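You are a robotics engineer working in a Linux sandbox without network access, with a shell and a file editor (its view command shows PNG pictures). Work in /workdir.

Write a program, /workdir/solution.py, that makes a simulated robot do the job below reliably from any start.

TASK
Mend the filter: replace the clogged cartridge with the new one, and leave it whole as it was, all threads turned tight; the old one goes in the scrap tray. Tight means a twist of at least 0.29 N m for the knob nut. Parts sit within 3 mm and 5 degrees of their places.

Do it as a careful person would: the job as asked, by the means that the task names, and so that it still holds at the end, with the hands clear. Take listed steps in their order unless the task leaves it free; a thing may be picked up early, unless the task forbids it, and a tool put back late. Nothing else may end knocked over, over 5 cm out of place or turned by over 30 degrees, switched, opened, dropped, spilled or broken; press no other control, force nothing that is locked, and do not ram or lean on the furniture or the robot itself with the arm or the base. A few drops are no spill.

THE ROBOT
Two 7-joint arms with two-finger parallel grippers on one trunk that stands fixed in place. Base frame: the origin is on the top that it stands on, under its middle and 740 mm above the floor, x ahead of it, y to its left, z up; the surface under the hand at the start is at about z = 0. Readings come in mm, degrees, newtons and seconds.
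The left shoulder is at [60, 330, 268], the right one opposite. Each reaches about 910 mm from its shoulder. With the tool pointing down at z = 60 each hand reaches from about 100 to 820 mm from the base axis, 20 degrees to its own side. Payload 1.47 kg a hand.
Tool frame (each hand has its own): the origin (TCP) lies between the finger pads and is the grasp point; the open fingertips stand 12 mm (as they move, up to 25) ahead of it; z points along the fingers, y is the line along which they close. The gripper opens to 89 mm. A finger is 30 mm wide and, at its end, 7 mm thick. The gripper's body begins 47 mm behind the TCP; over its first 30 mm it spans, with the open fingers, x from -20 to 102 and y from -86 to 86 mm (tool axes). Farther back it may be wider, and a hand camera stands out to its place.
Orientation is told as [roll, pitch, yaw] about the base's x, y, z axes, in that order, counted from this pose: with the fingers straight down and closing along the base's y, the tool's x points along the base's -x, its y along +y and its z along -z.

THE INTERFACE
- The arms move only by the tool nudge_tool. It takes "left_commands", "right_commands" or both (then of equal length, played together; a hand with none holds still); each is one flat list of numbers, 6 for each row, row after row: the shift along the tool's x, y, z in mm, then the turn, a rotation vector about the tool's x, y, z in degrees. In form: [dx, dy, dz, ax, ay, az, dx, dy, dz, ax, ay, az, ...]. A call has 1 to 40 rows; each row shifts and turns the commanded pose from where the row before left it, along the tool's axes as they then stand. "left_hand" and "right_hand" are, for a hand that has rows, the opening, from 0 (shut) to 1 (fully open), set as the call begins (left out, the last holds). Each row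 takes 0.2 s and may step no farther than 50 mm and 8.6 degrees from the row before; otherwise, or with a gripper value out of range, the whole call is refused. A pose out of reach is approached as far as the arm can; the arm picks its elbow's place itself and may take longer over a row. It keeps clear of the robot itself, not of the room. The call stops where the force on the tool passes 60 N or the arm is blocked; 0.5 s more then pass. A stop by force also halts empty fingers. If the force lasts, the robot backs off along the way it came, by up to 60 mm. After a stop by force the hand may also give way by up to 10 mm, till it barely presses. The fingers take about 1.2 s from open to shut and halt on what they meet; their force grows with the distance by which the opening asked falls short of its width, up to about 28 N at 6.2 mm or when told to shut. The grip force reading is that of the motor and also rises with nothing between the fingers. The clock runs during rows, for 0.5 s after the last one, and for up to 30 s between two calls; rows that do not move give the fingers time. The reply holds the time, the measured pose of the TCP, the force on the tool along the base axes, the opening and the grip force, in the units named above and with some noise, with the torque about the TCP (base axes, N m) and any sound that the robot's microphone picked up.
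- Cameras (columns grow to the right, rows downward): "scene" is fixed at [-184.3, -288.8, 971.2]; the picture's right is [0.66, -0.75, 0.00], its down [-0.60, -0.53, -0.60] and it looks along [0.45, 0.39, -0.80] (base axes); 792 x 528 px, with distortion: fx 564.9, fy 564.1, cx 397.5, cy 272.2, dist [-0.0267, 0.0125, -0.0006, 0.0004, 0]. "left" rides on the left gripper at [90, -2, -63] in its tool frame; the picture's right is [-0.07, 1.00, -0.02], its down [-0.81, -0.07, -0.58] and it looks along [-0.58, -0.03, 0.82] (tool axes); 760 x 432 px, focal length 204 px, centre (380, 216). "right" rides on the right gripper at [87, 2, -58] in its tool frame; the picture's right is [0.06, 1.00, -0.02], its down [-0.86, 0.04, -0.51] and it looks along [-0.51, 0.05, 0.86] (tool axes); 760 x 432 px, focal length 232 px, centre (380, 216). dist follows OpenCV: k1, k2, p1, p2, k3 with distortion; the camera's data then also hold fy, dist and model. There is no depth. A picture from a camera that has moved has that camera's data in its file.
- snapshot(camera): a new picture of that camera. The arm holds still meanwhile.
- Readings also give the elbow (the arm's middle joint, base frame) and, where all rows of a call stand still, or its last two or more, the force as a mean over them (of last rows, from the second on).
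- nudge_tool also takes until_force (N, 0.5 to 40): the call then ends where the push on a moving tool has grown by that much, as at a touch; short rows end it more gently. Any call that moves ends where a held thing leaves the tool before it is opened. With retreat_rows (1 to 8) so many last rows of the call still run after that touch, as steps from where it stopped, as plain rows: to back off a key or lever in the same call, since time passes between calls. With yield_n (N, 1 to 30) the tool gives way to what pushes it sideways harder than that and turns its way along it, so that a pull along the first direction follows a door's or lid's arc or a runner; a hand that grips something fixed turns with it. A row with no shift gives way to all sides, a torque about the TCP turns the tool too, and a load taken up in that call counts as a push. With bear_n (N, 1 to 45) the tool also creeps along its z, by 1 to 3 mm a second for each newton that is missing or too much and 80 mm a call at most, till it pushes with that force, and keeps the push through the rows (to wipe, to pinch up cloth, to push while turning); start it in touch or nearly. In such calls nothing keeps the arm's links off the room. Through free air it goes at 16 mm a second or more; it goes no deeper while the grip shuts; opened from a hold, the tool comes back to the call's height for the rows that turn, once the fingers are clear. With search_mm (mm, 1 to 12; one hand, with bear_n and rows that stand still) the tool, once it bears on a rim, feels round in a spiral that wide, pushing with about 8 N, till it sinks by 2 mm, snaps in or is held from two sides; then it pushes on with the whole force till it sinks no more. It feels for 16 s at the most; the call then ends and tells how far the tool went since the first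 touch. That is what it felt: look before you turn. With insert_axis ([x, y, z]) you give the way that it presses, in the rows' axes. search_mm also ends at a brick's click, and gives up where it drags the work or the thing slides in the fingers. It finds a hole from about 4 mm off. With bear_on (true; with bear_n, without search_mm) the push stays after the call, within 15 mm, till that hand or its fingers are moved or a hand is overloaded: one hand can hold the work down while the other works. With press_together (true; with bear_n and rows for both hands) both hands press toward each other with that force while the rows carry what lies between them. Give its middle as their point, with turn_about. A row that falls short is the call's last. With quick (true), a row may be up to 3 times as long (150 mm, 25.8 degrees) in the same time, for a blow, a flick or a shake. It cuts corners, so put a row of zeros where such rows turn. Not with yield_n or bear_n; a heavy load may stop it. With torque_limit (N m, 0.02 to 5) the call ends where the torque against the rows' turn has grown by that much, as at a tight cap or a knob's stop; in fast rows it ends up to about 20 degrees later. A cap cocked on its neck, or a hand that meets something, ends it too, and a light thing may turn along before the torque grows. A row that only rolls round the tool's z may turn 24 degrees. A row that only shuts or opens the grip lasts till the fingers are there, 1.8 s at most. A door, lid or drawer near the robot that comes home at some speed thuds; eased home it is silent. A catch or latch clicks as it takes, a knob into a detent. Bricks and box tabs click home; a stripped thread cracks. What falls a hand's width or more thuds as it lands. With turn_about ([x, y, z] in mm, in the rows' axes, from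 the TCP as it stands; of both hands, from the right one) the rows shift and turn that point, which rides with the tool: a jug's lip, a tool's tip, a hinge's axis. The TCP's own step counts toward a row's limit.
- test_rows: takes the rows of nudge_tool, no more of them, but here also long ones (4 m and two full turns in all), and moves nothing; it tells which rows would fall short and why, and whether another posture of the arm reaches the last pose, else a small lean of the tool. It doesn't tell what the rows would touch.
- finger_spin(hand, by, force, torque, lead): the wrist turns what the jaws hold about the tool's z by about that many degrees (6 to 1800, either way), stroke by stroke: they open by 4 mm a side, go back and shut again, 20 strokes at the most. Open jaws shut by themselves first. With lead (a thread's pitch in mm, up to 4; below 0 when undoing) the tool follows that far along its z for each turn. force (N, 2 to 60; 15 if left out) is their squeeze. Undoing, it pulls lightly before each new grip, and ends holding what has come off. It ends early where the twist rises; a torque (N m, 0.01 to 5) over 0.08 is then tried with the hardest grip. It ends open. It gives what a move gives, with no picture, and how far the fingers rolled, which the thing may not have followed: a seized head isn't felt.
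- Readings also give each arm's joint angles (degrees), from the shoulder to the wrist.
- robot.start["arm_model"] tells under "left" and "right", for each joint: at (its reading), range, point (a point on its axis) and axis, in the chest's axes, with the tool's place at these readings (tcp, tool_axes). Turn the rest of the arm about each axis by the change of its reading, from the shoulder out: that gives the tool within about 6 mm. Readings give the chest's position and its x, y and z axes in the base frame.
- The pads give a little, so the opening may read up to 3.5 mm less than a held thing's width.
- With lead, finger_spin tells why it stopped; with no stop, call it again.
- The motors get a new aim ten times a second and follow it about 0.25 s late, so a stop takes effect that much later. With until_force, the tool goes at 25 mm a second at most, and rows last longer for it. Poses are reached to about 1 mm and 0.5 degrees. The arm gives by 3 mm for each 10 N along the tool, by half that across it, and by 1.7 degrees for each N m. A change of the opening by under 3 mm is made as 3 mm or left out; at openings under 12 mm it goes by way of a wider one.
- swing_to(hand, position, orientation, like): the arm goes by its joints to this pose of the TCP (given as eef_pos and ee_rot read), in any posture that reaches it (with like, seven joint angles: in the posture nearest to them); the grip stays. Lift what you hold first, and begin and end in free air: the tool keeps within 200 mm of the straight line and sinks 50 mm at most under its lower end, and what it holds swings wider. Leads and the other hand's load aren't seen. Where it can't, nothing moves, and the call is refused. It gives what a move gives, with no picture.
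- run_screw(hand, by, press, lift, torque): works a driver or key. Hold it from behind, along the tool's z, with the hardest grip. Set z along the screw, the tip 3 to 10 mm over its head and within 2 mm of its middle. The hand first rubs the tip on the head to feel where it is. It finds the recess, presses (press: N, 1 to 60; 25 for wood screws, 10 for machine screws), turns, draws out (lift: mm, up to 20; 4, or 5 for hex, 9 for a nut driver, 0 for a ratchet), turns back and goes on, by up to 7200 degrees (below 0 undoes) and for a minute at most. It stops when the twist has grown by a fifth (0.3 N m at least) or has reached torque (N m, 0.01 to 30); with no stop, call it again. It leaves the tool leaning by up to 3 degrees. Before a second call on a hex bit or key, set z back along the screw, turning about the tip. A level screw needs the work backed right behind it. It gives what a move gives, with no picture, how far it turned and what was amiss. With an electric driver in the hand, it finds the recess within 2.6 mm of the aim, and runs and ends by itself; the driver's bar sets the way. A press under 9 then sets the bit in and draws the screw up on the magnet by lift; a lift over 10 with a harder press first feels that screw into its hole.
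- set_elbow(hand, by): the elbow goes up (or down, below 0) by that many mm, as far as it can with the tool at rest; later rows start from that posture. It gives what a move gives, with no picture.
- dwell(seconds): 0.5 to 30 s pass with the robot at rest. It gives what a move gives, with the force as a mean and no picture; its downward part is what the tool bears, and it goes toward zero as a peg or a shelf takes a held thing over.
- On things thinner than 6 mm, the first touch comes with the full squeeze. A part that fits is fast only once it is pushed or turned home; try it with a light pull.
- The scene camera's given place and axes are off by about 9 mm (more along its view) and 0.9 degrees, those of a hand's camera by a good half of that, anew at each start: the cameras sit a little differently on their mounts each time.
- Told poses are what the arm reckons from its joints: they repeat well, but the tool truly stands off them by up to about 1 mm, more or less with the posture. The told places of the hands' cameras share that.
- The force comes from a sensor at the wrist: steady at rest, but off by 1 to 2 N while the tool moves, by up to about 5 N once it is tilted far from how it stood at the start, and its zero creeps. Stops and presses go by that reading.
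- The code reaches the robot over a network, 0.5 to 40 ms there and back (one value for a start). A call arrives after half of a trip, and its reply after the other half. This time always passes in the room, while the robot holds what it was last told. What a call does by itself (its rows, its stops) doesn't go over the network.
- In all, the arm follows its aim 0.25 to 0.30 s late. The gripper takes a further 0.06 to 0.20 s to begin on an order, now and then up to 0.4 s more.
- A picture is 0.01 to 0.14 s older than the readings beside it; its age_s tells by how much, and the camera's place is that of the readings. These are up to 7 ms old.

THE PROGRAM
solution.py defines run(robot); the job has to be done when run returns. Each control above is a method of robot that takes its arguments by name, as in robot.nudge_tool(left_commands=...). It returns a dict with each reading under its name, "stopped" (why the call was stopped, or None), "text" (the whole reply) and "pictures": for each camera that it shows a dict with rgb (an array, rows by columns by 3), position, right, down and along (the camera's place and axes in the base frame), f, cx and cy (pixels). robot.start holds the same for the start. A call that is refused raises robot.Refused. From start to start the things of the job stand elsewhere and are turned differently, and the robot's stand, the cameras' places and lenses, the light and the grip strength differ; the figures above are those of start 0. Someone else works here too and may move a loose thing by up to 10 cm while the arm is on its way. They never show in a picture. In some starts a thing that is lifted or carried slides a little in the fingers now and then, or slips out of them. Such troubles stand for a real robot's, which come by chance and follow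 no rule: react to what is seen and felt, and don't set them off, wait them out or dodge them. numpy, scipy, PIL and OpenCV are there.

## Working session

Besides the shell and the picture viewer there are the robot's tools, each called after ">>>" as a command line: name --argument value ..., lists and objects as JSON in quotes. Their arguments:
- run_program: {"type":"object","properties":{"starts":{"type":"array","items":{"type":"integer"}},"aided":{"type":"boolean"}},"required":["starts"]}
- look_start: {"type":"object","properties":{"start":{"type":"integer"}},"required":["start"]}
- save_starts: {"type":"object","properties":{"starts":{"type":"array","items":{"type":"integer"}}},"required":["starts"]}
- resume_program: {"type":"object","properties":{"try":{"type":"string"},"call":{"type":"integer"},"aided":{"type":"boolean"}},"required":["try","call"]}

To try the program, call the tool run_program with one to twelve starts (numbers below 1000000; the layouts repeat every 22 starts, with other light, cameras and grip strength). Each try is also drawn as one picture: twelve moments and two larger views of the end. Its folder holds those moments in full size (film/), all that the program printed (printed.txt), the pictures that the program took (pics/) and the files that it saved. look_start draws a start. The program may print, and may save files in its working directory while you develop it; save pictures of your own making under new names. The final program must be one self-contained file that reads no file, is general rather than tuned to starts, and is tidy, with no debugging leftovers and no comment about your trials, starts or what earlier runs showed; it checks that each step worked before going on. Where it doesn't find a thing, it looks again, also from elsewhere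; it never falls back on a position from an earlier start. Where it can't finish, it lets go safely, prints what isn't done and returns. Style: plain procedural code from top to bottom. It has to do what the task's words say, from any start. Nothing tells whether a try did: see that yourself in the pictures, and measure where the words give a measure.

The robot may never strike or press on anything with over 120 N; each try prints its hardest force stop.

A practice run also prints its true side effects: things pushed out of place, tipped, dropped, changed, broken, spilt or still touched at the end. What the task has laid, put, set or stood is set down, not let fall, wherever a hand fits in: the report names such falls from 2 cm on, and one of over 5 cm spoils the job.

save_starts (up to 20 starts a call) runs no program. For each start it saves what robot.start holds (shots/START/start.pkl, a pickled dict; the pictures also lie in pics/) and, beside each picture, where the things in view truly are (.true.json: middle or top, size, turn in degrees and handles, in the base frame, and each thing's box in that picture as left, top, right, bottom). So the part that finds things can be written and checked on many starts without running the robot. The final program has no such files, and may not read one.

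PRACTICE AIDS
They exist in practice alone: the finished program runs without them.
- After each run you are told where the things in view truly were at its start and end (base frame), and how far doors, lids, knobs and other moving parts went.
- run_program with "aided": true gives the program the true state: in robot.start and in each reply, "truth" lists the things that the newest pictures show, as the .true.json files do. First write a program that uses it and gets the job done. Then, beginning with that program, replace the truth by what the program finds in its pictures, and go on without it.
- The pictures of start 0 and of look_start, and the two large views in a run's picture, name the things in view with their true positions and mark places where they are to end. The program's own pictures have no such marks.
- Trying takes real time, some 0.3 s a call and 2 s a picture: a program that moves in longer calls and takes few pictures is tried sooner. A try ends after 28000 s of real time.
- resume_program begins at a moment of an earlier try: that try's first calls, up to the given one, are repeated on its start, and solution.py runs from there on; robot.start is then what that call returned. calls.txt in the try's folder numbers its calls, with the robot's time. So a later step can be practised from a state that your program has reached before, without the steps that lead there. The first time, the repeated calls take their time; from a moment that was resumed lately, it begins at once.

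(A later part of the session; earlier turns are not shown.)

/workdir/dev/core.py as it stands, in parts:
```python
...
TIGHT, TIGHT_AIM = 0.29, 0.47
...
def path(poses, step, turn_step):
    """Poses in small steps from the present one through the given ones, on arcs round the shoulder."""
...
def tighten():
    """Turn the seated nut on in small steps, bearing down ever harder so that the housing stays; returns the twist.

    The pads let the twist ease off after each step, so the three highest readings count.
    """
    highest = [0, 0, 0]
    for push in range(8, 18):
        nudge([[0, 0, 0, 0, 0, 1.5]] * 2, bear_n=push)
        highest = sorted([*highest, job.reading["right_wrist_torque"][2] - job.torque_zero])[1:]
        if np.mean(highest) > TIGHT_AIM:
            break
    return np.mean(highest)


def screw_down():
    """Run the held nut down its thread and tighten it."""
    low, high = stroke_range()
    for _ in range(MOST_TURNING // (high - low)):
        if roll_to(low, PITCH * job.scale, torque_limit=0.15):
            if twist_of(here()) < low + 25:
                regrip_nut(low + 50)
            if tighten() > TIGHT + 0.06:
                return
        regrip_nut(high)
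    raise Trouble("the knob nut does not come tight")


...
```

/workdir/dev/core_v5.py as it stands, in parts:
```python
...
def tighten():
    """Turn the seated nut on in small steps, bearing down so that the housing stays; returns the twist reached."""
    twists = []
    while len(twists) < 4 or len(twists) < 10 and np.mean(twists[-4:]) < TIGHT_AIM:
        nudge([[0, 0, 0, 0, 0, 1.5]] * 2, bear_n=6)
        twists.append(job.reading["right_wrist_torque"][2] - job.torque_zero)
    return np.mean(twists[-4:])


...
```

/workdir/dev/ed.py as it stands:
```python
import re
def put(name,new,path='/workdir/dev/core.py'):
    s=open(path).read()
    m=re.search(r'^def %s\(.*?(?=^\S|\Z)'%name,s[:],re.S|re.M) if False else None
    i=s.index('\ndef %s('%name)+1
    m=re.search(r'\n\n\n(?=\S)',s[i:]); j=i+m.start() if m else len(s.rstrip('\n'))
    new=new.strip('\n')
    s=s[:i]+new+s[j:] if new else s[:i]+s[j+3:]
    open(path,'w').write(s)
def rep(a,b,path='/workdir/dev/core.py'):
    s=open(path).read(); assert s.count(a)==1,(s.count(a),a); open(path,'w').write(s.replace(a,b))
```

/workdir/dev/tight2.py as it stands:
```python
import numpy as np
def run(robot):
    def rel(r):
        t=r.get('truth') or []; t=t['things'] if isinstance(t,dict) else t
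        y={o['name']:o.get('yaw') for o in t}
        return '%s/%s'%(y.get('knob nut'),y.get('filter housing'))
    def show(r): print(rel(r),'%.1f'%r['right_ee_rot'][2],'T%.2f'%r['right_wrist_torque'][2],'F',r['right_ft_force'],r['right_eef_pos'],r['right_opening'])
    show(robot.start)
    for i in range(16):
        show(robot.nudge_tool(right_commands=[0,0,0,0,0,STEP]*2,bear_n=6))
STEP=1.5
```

>>> run_program --starts '[85,86,87,88,89,90,91,92,93,94,95,96]' --aided true

```text
start 85: the program ran to its end; ended at 860 s after 525 calls; force stops 0; side effects: none; picture: runs/049_start85/film.png
truly, at the start (base frame, mm): filter housing middle [142.0, -49.0, 76.0], turned -118.0 degrees; new cartridge middle [331.0, -153.0, 41.0], turned -109.0 degrees; filter cover middle [142.0, -49.0, 106.0], turned -118.0 degrees; knob nut middle [142.0, -49.0, 152.0], turned -12.0 degrees; clogged cartridge middle [142.0, -49.0, 66.0], turned -118.0 degrees; leaflet middle [486.0, 170.0, 131.0], turned -102.0 degrees; wiring chart middle [884.0, -415.0, 171.0], turned 85.0 degrees
truly, at the end (base frame, mm): filter housing middle [140.0, -51.0, 76.0], turned -118.0 degrees; new cartridge middle [141.0, -51.0, 66.0], turned -113.0 degrees; filter cover middle [141.0, -51.0, 106.0], turned -118.0 degrees; knob nut middle [140.0, -51.0, 151.0], turned -59.0 degrees; clogged cartridge middle [205.0, -359.0, 45.0], turned -173.0 degrees; tray top [204.0, -361.0, 2.0], turned -95.0 degrees; scrap tray middle [204.0, -361.0, 15.0], turned -95.0 degrees
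Trying to take the knob nut off: the knob nut slipped out of the fingers.
Trying to screw the knob nut on tight: the knob nut slipped out of the fingers.
The filter is mended.
t 859.8 calls 525 scale 0.984 table -2.8

start 86: the program ran to its end; ended at 901 s after 570 calls; force stops 0; side effects: none; picture: runs/049_start86/film.png
truly, at the start (base frame, mm): filter housing middle [215.0, -62.0, 71.0], turned -140.0 degrees; new cartridge middle [213.0, 193.0, 35.0], turned -79.0 degrees; filter cover middle [215.0, -62.0, 102.0], turned -140.0 degrees; knob nut middle [215.0, -62.0, 148.0], turned -140.0 degrees; clogged cartridge middle [215.0, -62.0, 61.0], turned -140.0 degrees; tray top [207.0, -379.0, -5.0], turned -92.0 degrees; leaflet middle [570.0, 108.0, 123.0], turned -112.0 degrees; scrap tray middle [207.0, -379.0, 9.0], turned -92.0 degrees
truly, at the end (base frame, mm): filter housing middle [214.0, -62.0, 71.0], turned -141.0 degrees; new cartridge middle [214.0, -62.0, 61.0], turned -74.0 degrees; filter cover middle [214.0, -62.0, 102.0], turned -124.0 degrees; knob nut middle [214.0, -62.0, 148.0], turned 78.0 degrees; clogged cartridge middle [207.0, -379.0, 39.0], turned 141.0 degrees; tray top [207.0, -379.0, -5.0], turned -92.0 degrees; scrap tray middle [207.0, -379.0, 9.0], turned -92.0 degrees
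Trying to fit the new cartridge: the new cartridge slipped out of the fingers.
Trying to put the cover back: the cover slipped out of the fingers.
Trying to put the cover back: the cover slipped out of the fingers.
Trying to put the cover back: the cover slipped out of the fingers.
The filter is mended.
t 900.7 calls 570 scale 1.009 table -9.8

start 87: the program ran to its end; ended at 730 s after 492 calls; force stops 0; side effects: none; picture: runs/049_start87/film.png
truly, at the start (base frame, mm): filter housing middle [245.0, 47.0, 72.0], turned -167.0 degrees; new cartridge middle [217.0, 301.0, 38.0], turned 16.0 degrees; filter cover middle [245.0, 47.0, 101.0], turned -167.0 degrees; knob nut middle [245.0, 47.0, 145.0], turned -167.0 degrees; clogged cartridge middle [245.0, 47.0, 62.0], turned -167.0 degrees; tray top [241.0, -214.0, 0.0], turned -90.0 degrees; leaflet middle [569.0, 146.0, 129.0], turned -94.0 degrees; scrap tray middle [241.0, -214.0, 14.0], turned -90.0 degrees
truly, at the end (base frame, mm): filter housing middle [245.0, 47.0, 72.0], turned -167.0 degrees; new cartridge middle [245.0, 47.0, 62.0], turned -109.0 degrees; filter cover middle [245.0, 48.0, 101.0], turned -167.0 degrees; knob nut middle [245.0, 47.0, 145.0], turned -162.0 degrees; clogged cartridge middle [241.0, -215.0, 42.0], turned 161.0 degrees; tray top [241.0, -214.0, 0.0], turned -90.0 degrees; scrap tray middle [241.0, -214.0, 14.0], turned -90.0 degrees
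Trying to take the knob nut off: the knob nut slipped out of the fingers.
Trying to fit the new cartridge: the new cartridge slipped out of the fingers.
Trying to fit the new cartridge: the new cartridge is not to be seen.
The filter is mended.
t 729.6 calls 492 scale 0.941 table -3.1

start 88: the program ran to its end; ended at 703 s after 461 calls; force stops 0; side effects: none; picture: runs/049_start88/film.png
truly, at the start (base frame, mm): filter housing middle [163.0, 69.0, 74.0], turned -71.0 degrees; new cartridge middle [308.0, 149.0, 41.0], turned -78.0 degrees; filter cover middle [163.0, 69.0, 102.0], turned -71.0 degrees; knob nut middle [163.0, 69.0, 146.0], turned 73.0 degrees; clogged cartridge middle [163.0, 69.0, 65.0], turned -71.0 degrees; tray top [266.0, -178.0, 4.0], turned -82.0 degrees; scrap tray middle [266.0, -178.0, 17.0], turned -82.0 degrees; leaflet middle [579.0, 371.0, 132.0], turned -87.0 degrees
truly, at the end (base frame, mm): filter housing middle [162.0, 69.0, 74.0], turned -70.0 degrees; new cartridge middle [162.0, 69.0, 65.0], turned -64.0 degrees; filter cover middle [162.0, 69.0, 102.0], turned -24.0 degrees; knob nut middle [162.0, 69.0, 146.0], turned -69.0 degrees; clogged cartridge middle [266.0, -178.0, 45.0], turned -110.0 degrees; tray top [267.0, -178.0, 4.0], turned -82.0 degrees; scrap tray middle [267.0, -178.0, 17.0], turned -82.0 degrees
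Trying to put the cover back: the cover slipped out of the fingers.
Trying to screw the knob nut on tight: the knob nut slipped out of the fingers.
The filter is mended.
t 703.2 calls 461 scale 0.936 table -0.5

start 89: the program ran to its end; ended at 959 s after 581 calls; force stops 0; side effects: none; picture: runs/049_start89/film.png
truly, at the start (base frame, mm): filter housing middle [213.0, 128.0, 73.0], turned -94.0 degrees; new cartridge middle [212.0, 271.0, 39.0], turned 93.0 degrees; filter cover middle [213.0, 128.0, 101.0], turned -94.0 degrees; knob nut middle [213.0, 128.0, 146.0], turned 55.0 degrees; clogged cartridge middle [213.0, 128.0, 63.0], turned -94.0 degrees; leaflet middle [456.0, 217.0, 130.0], turned -91.0 degrees; scrap tray middle [260.0, -184.0, 15.0], turned -85.0 degrees
truly, at the end (base frame, mm): filter housing middle [213.0, 128.0, 73.0], turned -95.0 degrees; new cartridge middle [213.0, 128.0, 63.0], turned 149.0 degrees; filter cover middle [213.0, 128.0, 101.0], turned -95.0 degrees; knob nut middle [213.0, 128.0, 145.0], turned 127.0 degrees; clogged cartridge middle [260.0, -182.0, 43.0], turned 1.0 degrees; scrap tray middle [260.0, -184.0, 15.0], turned -85.0 degrees
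Trying to take the knob nut off: the knob nut slipped out of the fingers.
Trying to take the knob nut off: the knob nut slipped out of the fingers.
Trying to put the clogged cartridge in the scrap tray: the clogged cartridge slipped out of the fingers.
The filter is mended.
t 959.1 calls 581 scale 0.936 table -0.2

start 90: the program ran to its end; ended at 668 s after 414 calls; force stops 0; side effects: none; picture: runs/049_start90/film.png
truly, at the start (base frame, mm): filter housing middle [242.0, -23.0, 69.0], turned -138.0 degrees; new cartridge middle [161.0, 140.0, 34.0], turned -130.0 degrees; filter cover middle [242.0, -23.0, 100.0], turned -138.0 degrees; knob nut middle [242.0, -23.0, 147.0], turned -56.0 degrees; clogged cartridge middle [242.0, -23.0, 60.0], turned -138.0 degrees; tray top [323.0, -219.0, -6.0], turned -92.0 degrees; scrap tray middle [323.0, -219.0, 9.0], turned -92.0 degrees; leaflet middle [531.0, 331.0, 123.0], turned -93.0 degrees
truly, at the end (base frame, mm): filter housing middle [243.0, -23.0, 69.0], turned -138.0 degrees; new cartridge middle [243.0, -23.0, 60.0], turned -148.0 degrees; filter cover middle [243.0, -23.0, 100.0], turned -142.0 degrees; knob nut middle [243.0, -23.0, 146.0], turned -50.0 degrees; clogged cartridge middle [325.0, -225.0, 38.0], turned -60.0 degrees; tray top [324.0, -224.0, -6.0], turned -90.0 degrees; scrap tray middle [324.0, -224.0, 9.0], turned -90.0 degrees
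Trying to take the cover off: the cover slipped out of the fingers.
Trying to put the clogged cartridge in the scrap tray: the clogged cartridge slipped out of the fingers.
The filter is mended.
t 668.1 calls 414 scale 0.993 table -8.9

start 91: the program ran to its end; ended at 778 s after 469 calls; force stops 0; side effects: none; picture: runs/049_start91/film.png
truly, at the start (base frame, mm): filter housing middle [280.0, -111.0, 69.0], turned -142.0 degrees; new cartridge middle [194.0, 305.0, 35.0], turned 58.0 degrees; filter cover middle [280.0, -111.0, 98.0], turned -142.0 degrees; knob nut middle [280.0, -111.0, 143.0], turned 80.0 degrees; clogged cartridge middle [280.0, -111.0, 60.0], turned -142.0 degrees; tray top [236.0, -335.0, -2.0], turned -99.0 degrees; leaflet middle [599.0, 190.0, 127.0], turned -83.0 degrees; scrap tray middle [236.0, -335.0, 13.0], turned -99.0 degrees
truly, at the end (base frame, mm): filter housing middle [278.0, -112.0, 69.0], turned -142.0 degrees; new cartridge middle [277.0, -113.0, 60.0], turned 96.0 degrees; filter cover middle [277.0, -113.0, 98.0], turned -148.0 degrees; knob nut middle [278.0, -112.0, 141.0], turned -66.0 degrees; clogged cartridge middle [239.0, -333.0, 40.0], turned 172.0 degrees; tray top [236.0, -335.0, -2.0], turned -99.0 degrees; scrap tray middle [236.0, -335.0, 13.0], turned -99.0 degrees
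Trying to take the cover off: the cover slipped out of the fingers.
Trying to put the cover back: the cover slipped out of the fingers.
Trying to screw the knob nut on tight: the knob nut slipped out of the fingers.
The filter is mended.
t 778.1 calls 469 scale 0.934 table -3.8

start 92: the program ran to its end; ended at 856 s after 505 calls; force stops 0; side effects: none; picture: runs/049_start92/film.png
truly, at the start (base frame, mm): filter housing middle [249.0, -29.0, 70.0], turned -83.0 degrees; new cartridge middle [238.0, 133.0, 34.0], turned 18.0 degrees; filter cover middle [249.0, -29.0, 100.0], turned -83.0 degrees; knob nut middle [249.0, -29.0, 147.0], turned 89.0 degrees; clogged cartridge middle [249.0, -29.0, 60.0], turned -83.0 degrees; tray top [281.0, -292.0, -6.0], turned -83.0 degrees; scrap tray middle [281.0, -292.0, 7.0], turned -83.0 degrees; leaflet middle [561.0, 252.0, 123.0], turned -85.0 degrees
truly, at the end (base frame, mm): filter housing middle [249.0, -29.0, 70.0], turned -83.0 degrees; new cartridge middle [249.0, -29.0, 60.0], turned 7.0 degrees; filter cover middle [250.0, -29.0, 100.0], turned -85.0 degrees; knob nut middle [249.0, -29.0, 146.0], turned -117.0 degrees; clogged cartridge middle [283.0, -292.0, 38.0], turned -131.0 degrees; tray top [281.0, -292.0, -6.0], turned -83.0 degrees; scrap tray middle [281.0, -292.0, 7.0], turned -83.0 degrees
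Trying to take the knob nut off: the knob nut slipped out of the fingers.
Trying to screw the knob nut on tight: the knob nut slipped out of the fingers.
The filter is mended.
t 855.9 calls 505 scale 1.000 table -10.8

start 93: the program ran to its end; ended at 666 s after 435 calls; force stops 0; side effects: none; picture: runs/049_start93/film.png
truly, at the start (base frame, mm): filter housing middle [348.0, 95.0, 74.0], turned -147.0 degrees; new cartridge middle [191.0, 145.0, 40.0], turned -68.0 degrees; filter cover middle [348.0, 95.0, 104.0], turned -147.0 degrees; knob nut middle [348.0, 95.0, 149.0], turned -172.0 degrees; clogged cartridge middle [348.0, 95.0, 65.0], turned -147.0 degrees; tray top [302.0, -153.0, 2.0], turned -87.0 degrees; leaflet middle [592.0, 377.0, 130.0], turned -77.0 degrees; scrap tray middle [302.0, -153.0, 15.0], turned -87.0 degrees
truly, at the end (base frame, mm): filter housing middle [348.0, 96.0, 74.0], turned -147.0 degrees; new cartridge middle [349.0, 96.0, 65.0], turned 7.0 degrees; filter cover middle [348.0, 96.0, 104.0], turned -154.0 degrees; knob nut middle [348.0, 96.0, 148.0], turned 178.0 degrees; clogged cartridge middle [302.0, -153.0, 44.0], turned -167.0 degrees; tray top [303.0, -152.0, 2.0], turned -87.0 degrees; scrap tray middle [303.0, -152.0, 15.0], turned -87.0 degrees
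Trying to take the cover off: the cover slipped out of the fingers.
Trying to take the cover off: the cover slipped out of the fingers.
Trying to fit the new cartridge: the new cartridge slipped out of the fingers.
Trying to fit the new cartridge: the new cartridge slipped out of the fingers.
The filter is mended.
t 666.4 calls 435 scale 0.964 table -0.9

start 94: the program ran to its end; ended at 677 s after 438 calls; force stops 0; side effects: none; picture: runs/049_start94/film.png
truly, at the start (base frame, mm): filter housing middle [301.0, -112.0, 71.0], turned -35.0 degrees; new cartridge middle [222.0, 76.0, 36.0], turned -3.0 degrees; filter cover middle [301.0, -112.0, 100.0], turned -35.0 degrees; knob nut middle [301.0, -112.0, 144.0], turned -35.0 degrees; clogged cartridge middle [301.0, -112.0, 61.0], turned -35.0 degrees; tray top [251.0, -337.0, -2.0], turned -88.0 degrees; leaflet middle [565.0, 128.0, 127.0], turned -90.0 degrees; scrap tray middle [251.0, -337.0, 11.0], turned -88.0 degrees
truly, at the end (base frame, mm): filter housing middle [301.0, -112.0, 71.0], turned -35.0 degrees; new cartridge middle [301.0, -113.0, 61.0], turned -20.0 degrees; filter cover middle [301.0, -112.0, 100.0], turned -36.0 degrees; knob nut middle [301.0, -112.0, 144.0], turned 163.0 degrees; clogged cartridge middle [251.0, -338.0, 40.0], turned -80.0 degrees; tray top [251.0, -337.0, -2.0], turned -88.0 degrees; scrap tray middle [251.0, -337.0, 11.0], turned -88.0 degrees
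Trying to fit the new cartridge: the new cartridge slipped out of the fingers.
Trying to screw the knob nut on tight: the knob nut slipped out of the fingers.
The filter is mended.
t 676.9 calls 438 scale 0.955 table -5.7

start 95: the program ran to its end; ended at 897 s after 543 calls; force stops 0; side effects: none; picture: runs/049_start95/film.png
truly, at the start (base frame, mm): filter housing middle [265.0, 54.0, 78.0], turned -85.0 degrees; new cartridge middle [389.0, 252.0, 42.0], turned 170.0 degrees; filter cover middle [265.0, 54.0, 108.0], turned -85.0 degrees; knob nut middle [265.0, 54.0, 154.0], turned -85.0 degrees; clogged cartridge middle [265.0, 54.0, 68.0], turned -85.0 degrees; tray top [278.0, -274.0, 3.0], turned -80.0 degrees; leaflet middle [591.0, 139.0, 131.0], turned -78.0 degrees; scrap tray middle [278.0, -274.0, 16.0], turned -80.0 degrees
truly, at the end (base frame, mm): filter housing middle [264.0, 54.0, 78.0], turned -85.0 degrees; new cartridge middle [264.0, 54.0, 68.0], turned -110.0 degrees; filter cover middle [264.0, 54.0, 108.0], turned -85.0 degrees; knob nut middle [264.0, 54.0, 154.0], turned -5.0 degrees; clogged cartridge middle [281.0, -277.0, 46.0], turned -133.0 degrees; tray top [278.0, -274.0, 3.0], turned -80.0 degrees; scrap tray middle [278.0, -274.0, 16.0], turned -80.0 degrees
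Trying to fit the new cartridge: the new cartridge slipped out of the fingers.
Trying to screw the knob nut on tight: the knob nut slipped out of the fingers.
The filter is mended.
t 897.0 calls 543 scale 0.991 table -1.3

start 96: the program ran to its end; ended at 439 s after 307 calls; force stops 0; side effects: none; picture: runs/049_start96/film.png
truly, at the start (base frame, mm): filter housing middle [191.0, 73.0, 71.0], turned -79.0 degrees; new cartridge middle [222.0, 220.0, 37.0], turned 20.0 degrees; filter cover middle [191.0, 73.0, 100.0], turned -79.0 degrees; knob nut middle [191.0, 73.0, 146.0], turned 54.0 degrees; clogged cartridge middle [191.0, 73.0, 61.0], turned -79.0 degrees; tray top [285.0, -188.0, -1.0], turned -86.0 degrees; leaflet middle [464.0, 414.0, 127.0], turned -64.0 degrees; scrap tray middle [285.0, -188.0, 13.0], turned -86.0 degrees
truly, at the end (base frame, mm): filter housing middle [191.0, 73.0, 71.0], turned -79.0 degrees; new cartridge middle [191.0, 73.0, 61.0], turned 20.0 degrees; filter cover middle [191.0, 73.0, 100.0], turned -79.0 degrees; knob nut middle [191.0, 73.0, 144.0], turned -44.0 degrees; clogged cartridge middle [286.0, -187.0, 41.0], turned -118.0 degrees; tray top [285.0, -188.0, -1.0], turned -86.0 degrees; scrap tray middle [285.0, -188.0, 13.0], turned -86.0 degrees
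Trying to put the clogged cartridge in the scrap tray: the clogged cartridge slipped out of the fingers.
Trying to fit the new cartridge: the new cartridge slipped out of the fingers.
The filter is mended.
t 439.2 calls 307 scale 0.952 table -3.3
```

```bash
cd /workdir; cp dev/core.py solution.py; cmp solution.py dev/core_v7.py && echo final; for r in runs/049_*; do echo -n "$r "; grep -E "< tighten" $r/log.txt | tr '\n' ' '; grep "< height_of" $r/log.txt | tail -1 | cut -c22-; done; echo; grep -v " test \|stance\|snap\|nudge" runs/049_start87/log.txt | awk '/INJECT new/{c=60} c-->0' | cut -c1-170 | grep -v "fit_body 5 0.0" | head -48
```

```text
final
runs/049_start85 < tighten -> 0.51  [139.5 -50.2 163.0] 8 -> 163.72  TRUE [140.0 -51.0 163.0] tilt 0
runs/049_start86 < tighten -> 0.51  [213.2 -61.5 159.8] 8 -> 160.37  TRUE [214.0 -62.0 160.0] tilt 0
runs/049_start87 < tighten -> 0.53  [246.2 47.5 155.4] 8 -> 156.89  TRUE [245.0 47.0 156.0] tilt 0
runs/049_start88 < tighten -> 0.48  [162.3 68.9 155.8] 8 -> 157.20  TRUE [162.0 69.0 157.0] tilt 0
runs/049_start89 < tighten -> 0.47  [212.9 127.8 155.2] 8 -> 156.38  TRUE [213.0 128.0 156.0] tilt 0
runs/049_start90 < tighten -> 0.47  [242.4 -22.4 157.4] 8 -> 157.88  TRUE [243.0 -23.0 158.0] tilt 0
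runs/049_start91 < tighten -> 0.50  [278.1 -113.1 151.2] 8 -> 151.67  TRUE [278.0 -112.0 152.0] tilt 0
runs/049_start92 < tighten -> 0.53  [249.6 -29.8 156.0] 8 -> 156.88  TRUE [249.0 -29.0 158.0] tilt 0
runs/049_start93 < tighten -> 0.54  [348.1 95.6 160.7] 8 -> 160.80  TRUE [348.0 96.0 160.0] tilt 0
runs/049_start94 < tighten -> 0.49  [300.9 -113.3 155.5] 8 -> 156.13  TRUE [301.0 -112.0 155.0] tilt 0
runs/049_start95 < tighten -> 0.48  [264.3 54.6 164.9] 8 -> 166.80  TRUE [264.0 54.0 166.0] tilt 0
runs/049_start96 < tighten -> 0.42  [192.1 73.0 155.2] 8 -> 156.78  TRUE [191.0 73.0 156.0] tilt 0

INJECT new cartridge
! locate Trouble('the new cartridge slipped out of the fingers')
! fit_new Trouble('the new cartridge slipped out of the fingers')
> recover
> find_again new cartridge
  #187 t280 swing [280.1 -190.0 399.9] rot[0.0 10.1 -180.0] F[-0.2 0.6 0.2] Tz0.00 o88.9 {'hand': 'right'}
< find new cartridge [244.5 47.2 104.1] 0 -> None  TRUE [92.0 90.0 55.0] tilt 90
> locate scrap tray
< find scrap tray [242.0 -214.0 29.8] 130 -> [241.0 -215.0 29.8]  TRUE [241.0 -214.0 32.0] tilt 0
< locate scrap tray -> pic  top [241.0 -215.0 29.8] TRUE [241.0 -214.0 32.0] tilt 0
< fit_body 2 0.07 [231.6 248.4 22.3 90.0 0.0]
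< fit_body 2 0.08 [233.6 260.4 22.3 90.0 354.0]
< fit_body 5 0.68 [240.0 -215.0 42.3 0.0 0.0]
< fit_body 5 0.14 [216.0 322.0 22.3 90.0 0.0]
< fit_body 5 0.26 [317.0 -49.0 38.3 0.0 0.0]
< fit_body 5 0.18 [204.0 331.0 22.3 90.0 0.0]
< fit_body 5 0.40 [246.0 46.0 38.3 0.0 0.0]
< fit_body 5 0.45 [244.0 -222.0 38.3 0.0 0.0]
< fit_body 5 0.50 [241.0 -210.0 46.3 0.0 0.0]
< fit_body 5 0.40 [270.0 -217.0 22.3 90.0 0.0]
< fit_body 5 0.69 [243.0 -214.0 46.3 0.0 0.0]
< fit_body 5 0.12 [283.0 346.0 22.3 90.0 195.0]
< fit_body 5 0.13 [209.0 298.0 22.3 90.0 15.0]
< fit_body 5 0.27 [184.0 76.0 22.3 90.0 30.0]
< fit_body 5 0.67 [240.0 -214.0 42.3 0.0 0.0]
< fit_body 5 0.40 [248.0 47.0 38.3 0.0 0.0]
< fit_body 5 0.40 [271.0 -167.0 30.3 90.0 0.0]
< fit_body 5 0.19 [160.0 353.0 22.3 90.0 195.0]
< fit_body 5 0.33 [267.0 -266.0 22.3 90.0 0.0]
< fit_body 5 0.32 [224.0 52.0 38.3 0.0 0.0]
< fit_body 5 0.25 [141.0 50.0 22.3 90.0 135.0]
< fit_body 5 0.33 [434.0 -170.0 22.3 90.0 15.0]
< fit_body 5 0.29 [444.0 -151.0 38.3 0.0 0.0]
< fit_body 5 0.30 [311.0 26.0 26.3 90.0 180.0]
< fit_body 5 0.28 [36.0 -16.0 38.3 0.0 0.0]
< fit_body 5 0.39 [248.0 50.0 38.3 0.0 0.0]
< fit_body 5 0.30 [266.0 -162.0 22.3 90.0 0.0]
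< fit_body 2 0.30 [268.0 -162.0 22.3 90.0 0.0]
< fit_body 2 0.30 [268.0 -162.0 22.3 90.0 0.0]
< fit_body 5 0.62 [240.0 -212.0 42.3 0.0 0.0]
< fit_body 2 0.68 [240.0 -214.0 42.3 0.0 0.0]
< fit_body 2 0.68 [240.0 -214.0 42.3 0.0 0.0]
< fit_body 5 0.30 [262.0 -266.0 22.3 90.0 0.0]
< fit_body 2 0.31 [270.0 -266.0 22.3 90.0 0.0]
< fit_body 2 0.29 [264.0 -264.0 22.3 90.0 354.0]
< fit_body 5 0.24 [316.0 51.0 30.3 90.0 195.0]
< fit_body 2 0.26 [308.0 39.0 22.3 90.0 174.0]
< fit_body 2 0.27 [308.0 35.0 22.3 90.0 174.0]
```

```bash
cd /workdir; grep -v " test \|stance\|snap\|nudge" runs/049_start87/log.txt | awk '/INJECT new/{c=150} c-->0' | cut -c1-170 | sed -n 52,125p | grep -v "fit_body 5 0.[01]"; grep -B12 "< tighten" runs/049_start96/log.txt | sed -E 's/\{[^}]*\}//; s/nudge//' | cut -c1-150
```

```text
! find_again Trouble('the new cartridge is not to be seen')
! recover Trouble('the new cartridge is not to be seen')
> recover
> find_again new cartridge
  #286 t426 swing [280.1 -189.8 400.3] rot[0.0 10.1 -179.9] F[-0.3 0.0 0.4] Tz0.01 o88.9 {'hand': 'right'}
< find new cartridge [244.5 47.2 104.1] 0 -> None  TRUE [92.0 90.0 55.0] tilt 90
> locate scrap tray
< find scrap tray [241.0 -215.0 29.8] 130 -> [242.0 -214.0 29.8]  TRUE [241.0 -214.0 32.0] tilt 0
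< locate scrap tray -> pic  top [242.0 -214.0 29.8] TRUE [241.0 -214.0 32.0] tilt 0
< fit_body 2 0.07 [231.6 248.4 22.3 90.0 354.0]
< fit_body 2 0.08 [233.6 260.4 22.3 90.0 354.0]
< fit_body 5 0.68 [240.0 -215.0 42.3 0.0 0.0]
< fit_body 5 0.25 [316.0 -49.0 38.3 0.0 0.0]
< fit_body 5 0.44 [244.0 -222.0 38.3 0.0 0.0]
< fit_body 5 0.53 [241.0 -210.0 46.3 0.0 0.0]
< fit_body 5 0.39 [251.0 46.0 42.3 0.0 0.0]
< fit_body 5 0.38 [271.0 -215.0 22.3 90.0 0.0]
< fit_body 5 0.69 [243.0 -214.0 42.3 0.0 0.0]
< fit_body 5 0.27 [116.0 78.0 26.3 90.0 135.0]
< fit_body 5 0.32 [93.0 82.0 22.3 90.0 45.0]
< fit_body 5 0.67 [240.0 -214.0 42.3 0.0 0.0]
< fit_body 5 0.33 [267.0 -266.0 22.3 90.0 0.0]
< fit_body 5 0.41 [92.0 90.0 22.3 90.0 45.0]
< fit_body 5 0.38 [248.0 47.0 38.3 0.0 0.0]
< fit_body 5 0.22 [48.0 15.0 22.3 90.0 255.0]
< fit_body 5 0.36 [272.0 -170.0 30.3 90.0 0.0]
< fit_body 5 0.28 [444.0 -150.0 38.3 0.0 0.0]
< fit_body 5 0.29 [311.0 26.0 22.3 90.0 180.0]
< fit_body 5 0.34 [434.0 -166.0 22.3 90.0 15.0]
< fit_body 5 0.36 [224.0 52.0 38.3 0.0 0.0]
< fit_body 5 0.28 [33.0 -14.0 38.3 0.0 0.0]
< fit_body 5 0.63 [92.0 90.0 22.3 90.0 45.0]
< fit_body 2 0.62 [92.0 90.0 22.3 90.0 42.0]
< fit_body 2 0.62 [92.0 90.0 22.3 90.0 42.0]
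< find_fallen new cartridge -> [92.0 90.0 22.3 90.0 42.0] 
> turn_over new cartridge [92.0 90.0 22.3] 90 42
< turning_grip new cartridge [92.0 90.0 22.3] 90 42 -> [95.7 93.3 30.9 42.0 -30.0 1.0 0.0] 
< grip_fallen new cartridge [95.7 93.3 30.9 42.0 -30.0] -> True 
> set_down <generator object free_spots at 0x7fd213b85b40> -3.13
> release
  #354 t538 swing [279.3 -190.2 399.2] rot[0.0 10.1 -179.9] F[0.0 -0.3 0.7] Tz0.02 o88.5 {'hand': 'right'}
< fit_body 5 0.66 [209.7 240.9 38.3 0.0 0.0]
< fit_body 2 0.66 [211.7 240.9 38.3 0.0 0.0]
< fit_body 2 0.66 [211.7 240.9 38.3 0.0 0.0]
< find_fallen new cartridge -> [211.7 240.9 38.3 0.0 0.0] 
< find_again new cartridge -> None  top [211.7 240.9 79.7] TRUE [210.0 241.0 79.0] tilt 180
> fit_new
> grip new cartridge
> locate new cartridge
< find new cartridge [211.7 240.9 79.7] 130 -> [210.1 240.9 79.7]  TRUE [210.0 241.0 79.0] tilt 180
< locate new cartridge -> pic  top [210.1 240.9 79.7] TRUE [210.0 241.0 79.0] tilt 180
< height_of new cartridge [210.1 240.9 79.7] 12 -> 79.07  TRUE [210.0 241.0 79.0] tilt 180
< height_of new cartridge [210.1 240.9 79.1] 3 -> 78.77  TRUE [210.0 241.0 79.0] tilt 180
< grip new cartridge -> None  top [210.1 240.9 78.8] TRUE [210.0 241.0 79.0] tilt 180
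> locate housing
< find housing [244.5 47.2 68.4] 130 -> [244.2 47.5 68.4]  TRUE [245.0 48.0 148.0] tilt 0
< locate housing -> pic  top [244.2 47.5 68.4] TRUE [245.0 48.0 148.0] tilt 0
> lower_over_rod 103.44
< height_of new cartridge [243.9 46.7 103.9] 14 -> 103.07  TRUE [244.0 47.0 105.0] tilt 179
> release
> check_standing new cartridge
< find new cartridge [243.9 46.7 103.1] 0 -> [244.7 46.9 103.1]  TRUE [245.0 47.0 104.0] tilt 180
> fit_cover
> grip cover
> locate cover
< find cover [435.6 -165.0 61.8] 130 -> [435.1 -165.1 61.8]  TRUE [436.0 -165.0 61.0] tilt 0
< locate cover -> pic  top [435.1 -165.1 61.8] TRUE [436.0 -165.0 61.0] tilt 0
< height_of cover [435.1 -165.1 61.8] 12 -> 59.89  TRUE [436.0 -165.0 61.0] tilt 0
  #289 t419  [190.9 73.3 159.0] rot[0.1 -0.3 -177.9] F[-0.3 0.3 0.2] Tz0.01 o54.4 
  #290 t421  [190.9 73.3 159.1] rot[-0.2 -0.4 -178.0] F[-0.3 2.2 0.1] Tz0.16 o41.5  INHAND [0.2 0.4 15.1] tilt 0 yaw -29.0
  #291 t422  [190.9 73.3 159.0] rot[-0.2 -0.3 179.4] F[-1.8 -4.5 8.3] Tz0.21 o41.5  INHAND [0.2 0.4 15.0] tilt 0 yaw -31.0
  #292 t423  [190.9 73.3 159.0] rot[-0.1 -0.2 176.5] F[-1.1 -4.3 7.4] Tz0.13 o41.5  INHAND [0.2 0.3 15.0] tilt 0 yaw -34.0
  #293 t424  [190.9 73.4 159.0] rot[-0.1 -0.1 173.5] F[-2.2 -4.9 9.8] Tz0.36 o41.5  INHAND [0.2 0.4 15.0] tilt 0 yaw -37.0
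  #294 t425  [191.0 73.4 158.9] rot[0.1 0.1 170.8] F[-2.2 -5.9 12.3] Tz0.39 o41.5  INHAND [0.0 0.4 14.9] tilt 0 yaw -39.0
  #295 t426  [191.3 73.5 158.6] rot[0.1 0.1 167.6] F[-1.4 -6.0 12.3] Tz0.29 o41.5  INHAND [-0.2 0.5 14.6] tilt 0 yaw -41.0
  #296 t427  [191.7 73.3 158.2] rot[0.1 0.1 164.8] F[-1.5 -6.8 12.3] Tz0.30 o41.5  INHAND [-0.6 0.4 14.2] tilt 0 yaw -41.0
  #297 t428  [192.0 73.1 157.8] rot[0.0 -0.1 161.7] F[-0.7 -7.0 13.8] Tz0.36 o41.2  INHAND [-0.9 0.4 13.8] tilt 0 yaw -41.0
  #298 t429  [192.2 73.1 157.2] rot[0.2 -0.1 158.4] F[-0.5 -8.8 15.3] Tz0.19 o41.5  INHAND [-1.1 0.5 13.2] tilt 0 yaw -41.0
  #299 t430  [192.2 73.1 156.9] rot[0.1 0.0 155.8] F[-0.6 -10.1 15.6] Tz0.48 o41.5  INHAND [-1.1 0.6 12.9] tilt 0 yaw -43.0
  #300 t430  [192.2 73.1 156.1] rot[0.0 0.0 152.6] F[-1.4 -11.3 17.6] Tz0.39 o41.5  INHAND [-1.0 0.6 12.1] tilt 0 yaw -44.0
< tighten -> 0.42 
```

```bash
cd /workdir; sed 's/range(16)/range(10)/; s/bear_n=6/bear_n=9/' dev/tight2.py > solution.py
```

```text
(no output)
```

>>> resume_program --try "049_start96" --call 290 --aided true

```text
start 96: the program ran to its end; ended at 431 s after 10 calls; force stops 0; side effects: rf knob is still touched; picture: runs/050_start96/film.png
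truly, at the start (base frame, mm): filter housing middle [191.0, 73.0, 71.0], turned -79.0 degrees; new cartridge middle [222.0, 220.0, 37.0], turned 20.0 degrees; filter cover middle [191.0, 73.0, 100.0], turned -79.0 degrees; knob nut middle [191.0, 73.0, 146.0], turned 54.0 degrees; clogged cartridge middle [191.0, 73.0, 61.0], turned -79.0 degrees; tray top [285.0, -188.0, -1.0], turned -86.0 degrees; leaflet middle [464.0, 414.0, 127.0], turned -64.0 degrees; scrap tray middle [285.0, -188.0, 13.0], turned -86.0 degrees
truly, at the end (base frame, mm): filter housing middle [191.0, 73.0, 71.0], turned -79.0 degrees; new cartridge middle [191.0, 73.0, 61.0], turned 20.0 degrees; filter cover middle [191.0, 73.0, 100.0], turned -79.0 degrees; knob nut middle [191.0, 73.0, 144.0], turned -47.0 degrees; clogged cartridge middle [286.0, -187.0, 41.0], turned -118.0 degrees; tray top [285.0, -188.0, -1.0], turned -86.0 degrees; scrap tray middle [285.0, -188.0, 13.0], turned -86.0 degrees; leaflet middle [464.0, 414.0, 127.0], turned -64.0 degrees
-29.0/-79.0 -178.0 T0.16 F [-0.3, 2.2, 0.1] [190.9, 73.3, 159.3] 41.5
-31.0/-79.0 179.5 T0.26 F [-2.7, -7.0, 13.2] [190.9, 73.3, 159.2] 41.5
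-34.0/-79.0 176.7 T0.31 F [-1.7, -4.7, 8.5] [190.9, 73.3, 159.2] 41.5
-37.0/-79.0 173.5 T0.33 F [-2.1, -6.1, 10.9] [190.9, 73.4, 159.2] 41.5
-40.0/-79.0 170.5 T0.43 F [-2.0, -5.3, 10.4] [190.9, 73.4, 159.2] 41.5
-42.0/-79.0 167.9 T0.33 F [-1.3, -4.0, 7.9] [190.9, 73.4, 159.1] 41.5
-43.0/-79.0 164.8 T0.35 F [-0.6, -3.9, 7.3] [191.3, 73.3, 158.9] 41.5
-43.0/-79.0 161.6 T0.35 F [0.6, -3.0, 7.0] [191.6, 73.1, 158.6] 41.5
-44.0/-79.0 158.9 T0.36 F [-0.2, -4.7, 9.0] [191.5, 73.1, 158.3] 41.2
-45.0/-79.0 155.7 T0.41 F [0.0, -4.4, 8.9] [191.4, 73.2, 157.9] 41.5
-47.0/-79.0 153.1 T0.50 F [-0.1, -4.7, 9.5] [191.3, 73.2, 157.8] 41.5
```

>>> resume_program --try "039_start1021" --call 260 --aided true

```text
start 1021: the program ran to its end; ended at 404 s after 10 calls; force stops 0; side effects: rf knob is still touched; picture: runs/051_start1021/film.png
truly, at the start (base frame, mm): filter housing middle [302.0, 32.0, 68.0], turned -75.0 degrees; new cartridge middle [414.0, 144.0, 35.0], turned 95.0 degrees; filter cover middle [302.0, 32.0, 96.0], turned -75.0 degrees; knob nut middle [302.0, 32.0, 140.0], turned -115.0 degrees; clogged cartridge middle [302.0, 32.0, 59.0], turned -75.0 degrees; tray top [289.0, -207.0, -2.0], turned -112.0 degrees; scrap tray middle [289.0, -207.0, 12.0], turned -112.0 degrees; leaflet middle [627.0, 164.0, 127.0], turned -87.0 degrees
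truly, at the end (base frame, mm): filter housing middle [303.0, 32.0, 68.0], turned -81.0 degrees; new cartridge middle [303.0, 33.0, 59.0], turned 93.0 degrees; filter cover middle [303.0, 32.0, 96.0], turned -70.0 degrees; knob nut middle [303.0, 32.0, 139.0], turned -97.0 degrees; clogged cartridge middle [290.0, -207.0, 39.0], turned -103.0 degrees; tray top [290.0, -207.0, -2.0], turned -112.0 degrees; scrap tray middle [290.0, -207.0, 13.0], turned -112.0 degrees; leaflet middle [627.0, 164.0, 127.0], turned -87.0 degrees
-69.0/-76.0 -112.9 T-0.21 F [-0.3, 1.5, 0.0] [301.3, 30.2, 153.4] 40.3
-71.0/-77.0 -115.5 T0.27 F [-3.7, -5.9, 13.2] [301.6, 30.4, 153.4] 40.3
-74.0/-77.0 -118.4 T0.32 F [-2.7, -3.6, 9.4] [301.8, 30.6, 153.3] 40.3
-77.0/-77.0 -121.0 T0.14 F [-1.1, -0.6, 8.4] [301.8, 30.6, 153.3] 40.3
-80.0/-77.0 -124.0 T0.51 F [-2.4, -2.1, 10.2] [301.8, 30.7, 153.3] 40.3
-82.0/-77.0 -126.8 T0.59 F [-2.2, -1.8, 10.2] [301.8, 30.9, 153.2] 40.3
-85.0/-77.0 -130.0 T0.05 F [-0.5, -0.8, 7.7] [302.1, 31.1, 153.1] 40.3
-88.0/-78.0 -132.9 T0.46 F [0.7, -1.9, 9.0] [302.9, 31.3, 153.0] 40.3
-91.0/-79.0 -136.0 T0.03 F [2.1, -1.6, 6.7] [302.7, 31.5, 153.0] 40.3
-94.0/-80.0 -139.0 T0.64 F [1.1, -1.8, 9.4] [302.6, 31.8, 152.9] 40.3
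-97.0/-81.0 -141.9 T0.04 F [1.3, 0.9, 7.3] [302.5, 31.8, 152.9] 40.3
```

```bash
cd /workdir; cat > /tmp/e.py <<'E'
import sys; sys.path.insert(0,'/workdir/dev')
from ed import *
rep("bearing down ever harder so that the housing stays; returns the twist.","bearing down so that the housing stays; returns the twist reached.")
rep("for push in range(8, 18):","for _ in range(10):")
rep("bear_n=push","bear_n=9")
rep("if tighten() > TIGHT + 0.06:","if tighten() > TIGHT + 0.05:")
E
python3 /tmp/e.py; cp dev/core.py dev/core_v8.py; cp dev/core.py solution.py; python3 -m py_compile solution.py && echo ok; awk 'length>120' solution.py; diff dev/core_v5.py solution.py
```

```text
ok
37c37
< PLATE_RADIUS, TRAY_FLOOR, FINGERTIP = 115, 4, 25
---
> PLATE_RADIUS, TRAY_FLOOR, FINGERTIP, FINGER_WIDTH = 115, 4, 25, 30
39c39
< TIGHT, TIGHT_AIM = 0.29, 0.43
---
> TIGHT, TIGHT_AIM = 0.29, 0.47
734,739c734,744
<     """Turn the seated nut on in small steps, bearing down so that the housing stays; returns the twist reached."""
<     twists = []
<     while len(twists) < 4 or len(twists) < 10 and np.mean(twists[-4:]) < TIGHT_AIM:
<         nudge([[0, 0, 0, 0, 0, 1.5]] * 2, bear_n=6)
<         twists.append(job.reading["right_wrist_torque"][2] - job.torque_zero)
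<     return np.mean(twists[-4:])
---
>     """Turn the seated nut on in small steps, bearing down so that the housing stays; returns the twist reached.
> 
>     The pads let the twist ease off after each step, so the three highest readings count.
>     """
>     highest = [0, 0, 0]
>     for _ in range(10):
>         nudge([[0, 0, 0, 0, 0, 1.5]] * 2, bear_n=9)
>         highest = sorted([*highest, job.reading["right_wrist_torque"][2] - job.torque_zero])[1:]
>         if np.mean(highest) > TIGHT_AIM:
>             break
>     return np.mean(highest)
749c754
<             if tighten() > TIGHT + 0.04:
---
>             if tighten() > TIGHT + 0.05:
831c836
<     change[(np.linalg.norm(points[..., :2] - SHOULDER, axis=2) > 800) | (abs(points[..., 0] - 330) > 360)] = 0
---
>     change[(np.linalg.norm(points[..., :2] - SHOULDER, axis=2) > 870) | (abs(points[..., 0] - 330) > 360)] = 0
849c854
<             pose = stance(place, np.array([-60, 0, 205]), [lean, 10], twist=twist)
---
>             pose = stance(place, np.array([-60, 0, 205]), [lean, 10, 30, 45], twist=twist)
866c871
<     The pose is None where the part is hemmed in.
---
>     The pose is None where the hand cannot get at the part.
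900c905
<     """Press the shut fingertips on a part that is hemmed in and draw it toward the open table near the filter."""
---
>     """Press the shut fingertips on a part that is hard to get at and draw it toward the open table near the filter."""
903c908,909
<     way = ends[np.argmax(2 * clearance(ends, posts(name)) - [apart(end, job.top[CUP]) for end in ends])] - waist
---
>     gaps = np.minimum(clearance(ends, posts(name)), 80)
>     way = ends[np.argmax(2 * gaps - [apart(end, job.top[CUP]) for end in ends])] - waist
905c911,912
<     pose = stance_at(name, at_height(waist - way / 8, job.table + height), FINGERTIP * UP, LEANS)
---
>     pose = stance_at(name, at_height(waist - way / 5, job.table + height), FINGERTIP * UP, LEANS)
>     pose[:3] += FINGER_WIDTH / 2 * np.sign(pose[4]) * axes(*pose[3:])[:, 0]  # leaning fingers touch with a corner
908c915,916
<         nudge(rows_through([here()] * 3 + [here() + np.r_[way, 0, 0]], 3, 4), bear_n=6)
---
>         rows = rows_through([here()] * 3 + [here() + np.r_[way, 0, 0]], 3, 4)
>         nudge(rows, bear_n=6, insert_axis=(-UP @ tool()[1]).tolist())
1034c1042
<     seen = height_of(NUT, at_height(job.top[ROD], seat), 8)
---
>     seen = height_of(NUT, at_height(tool()[0], seat), 8)
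```

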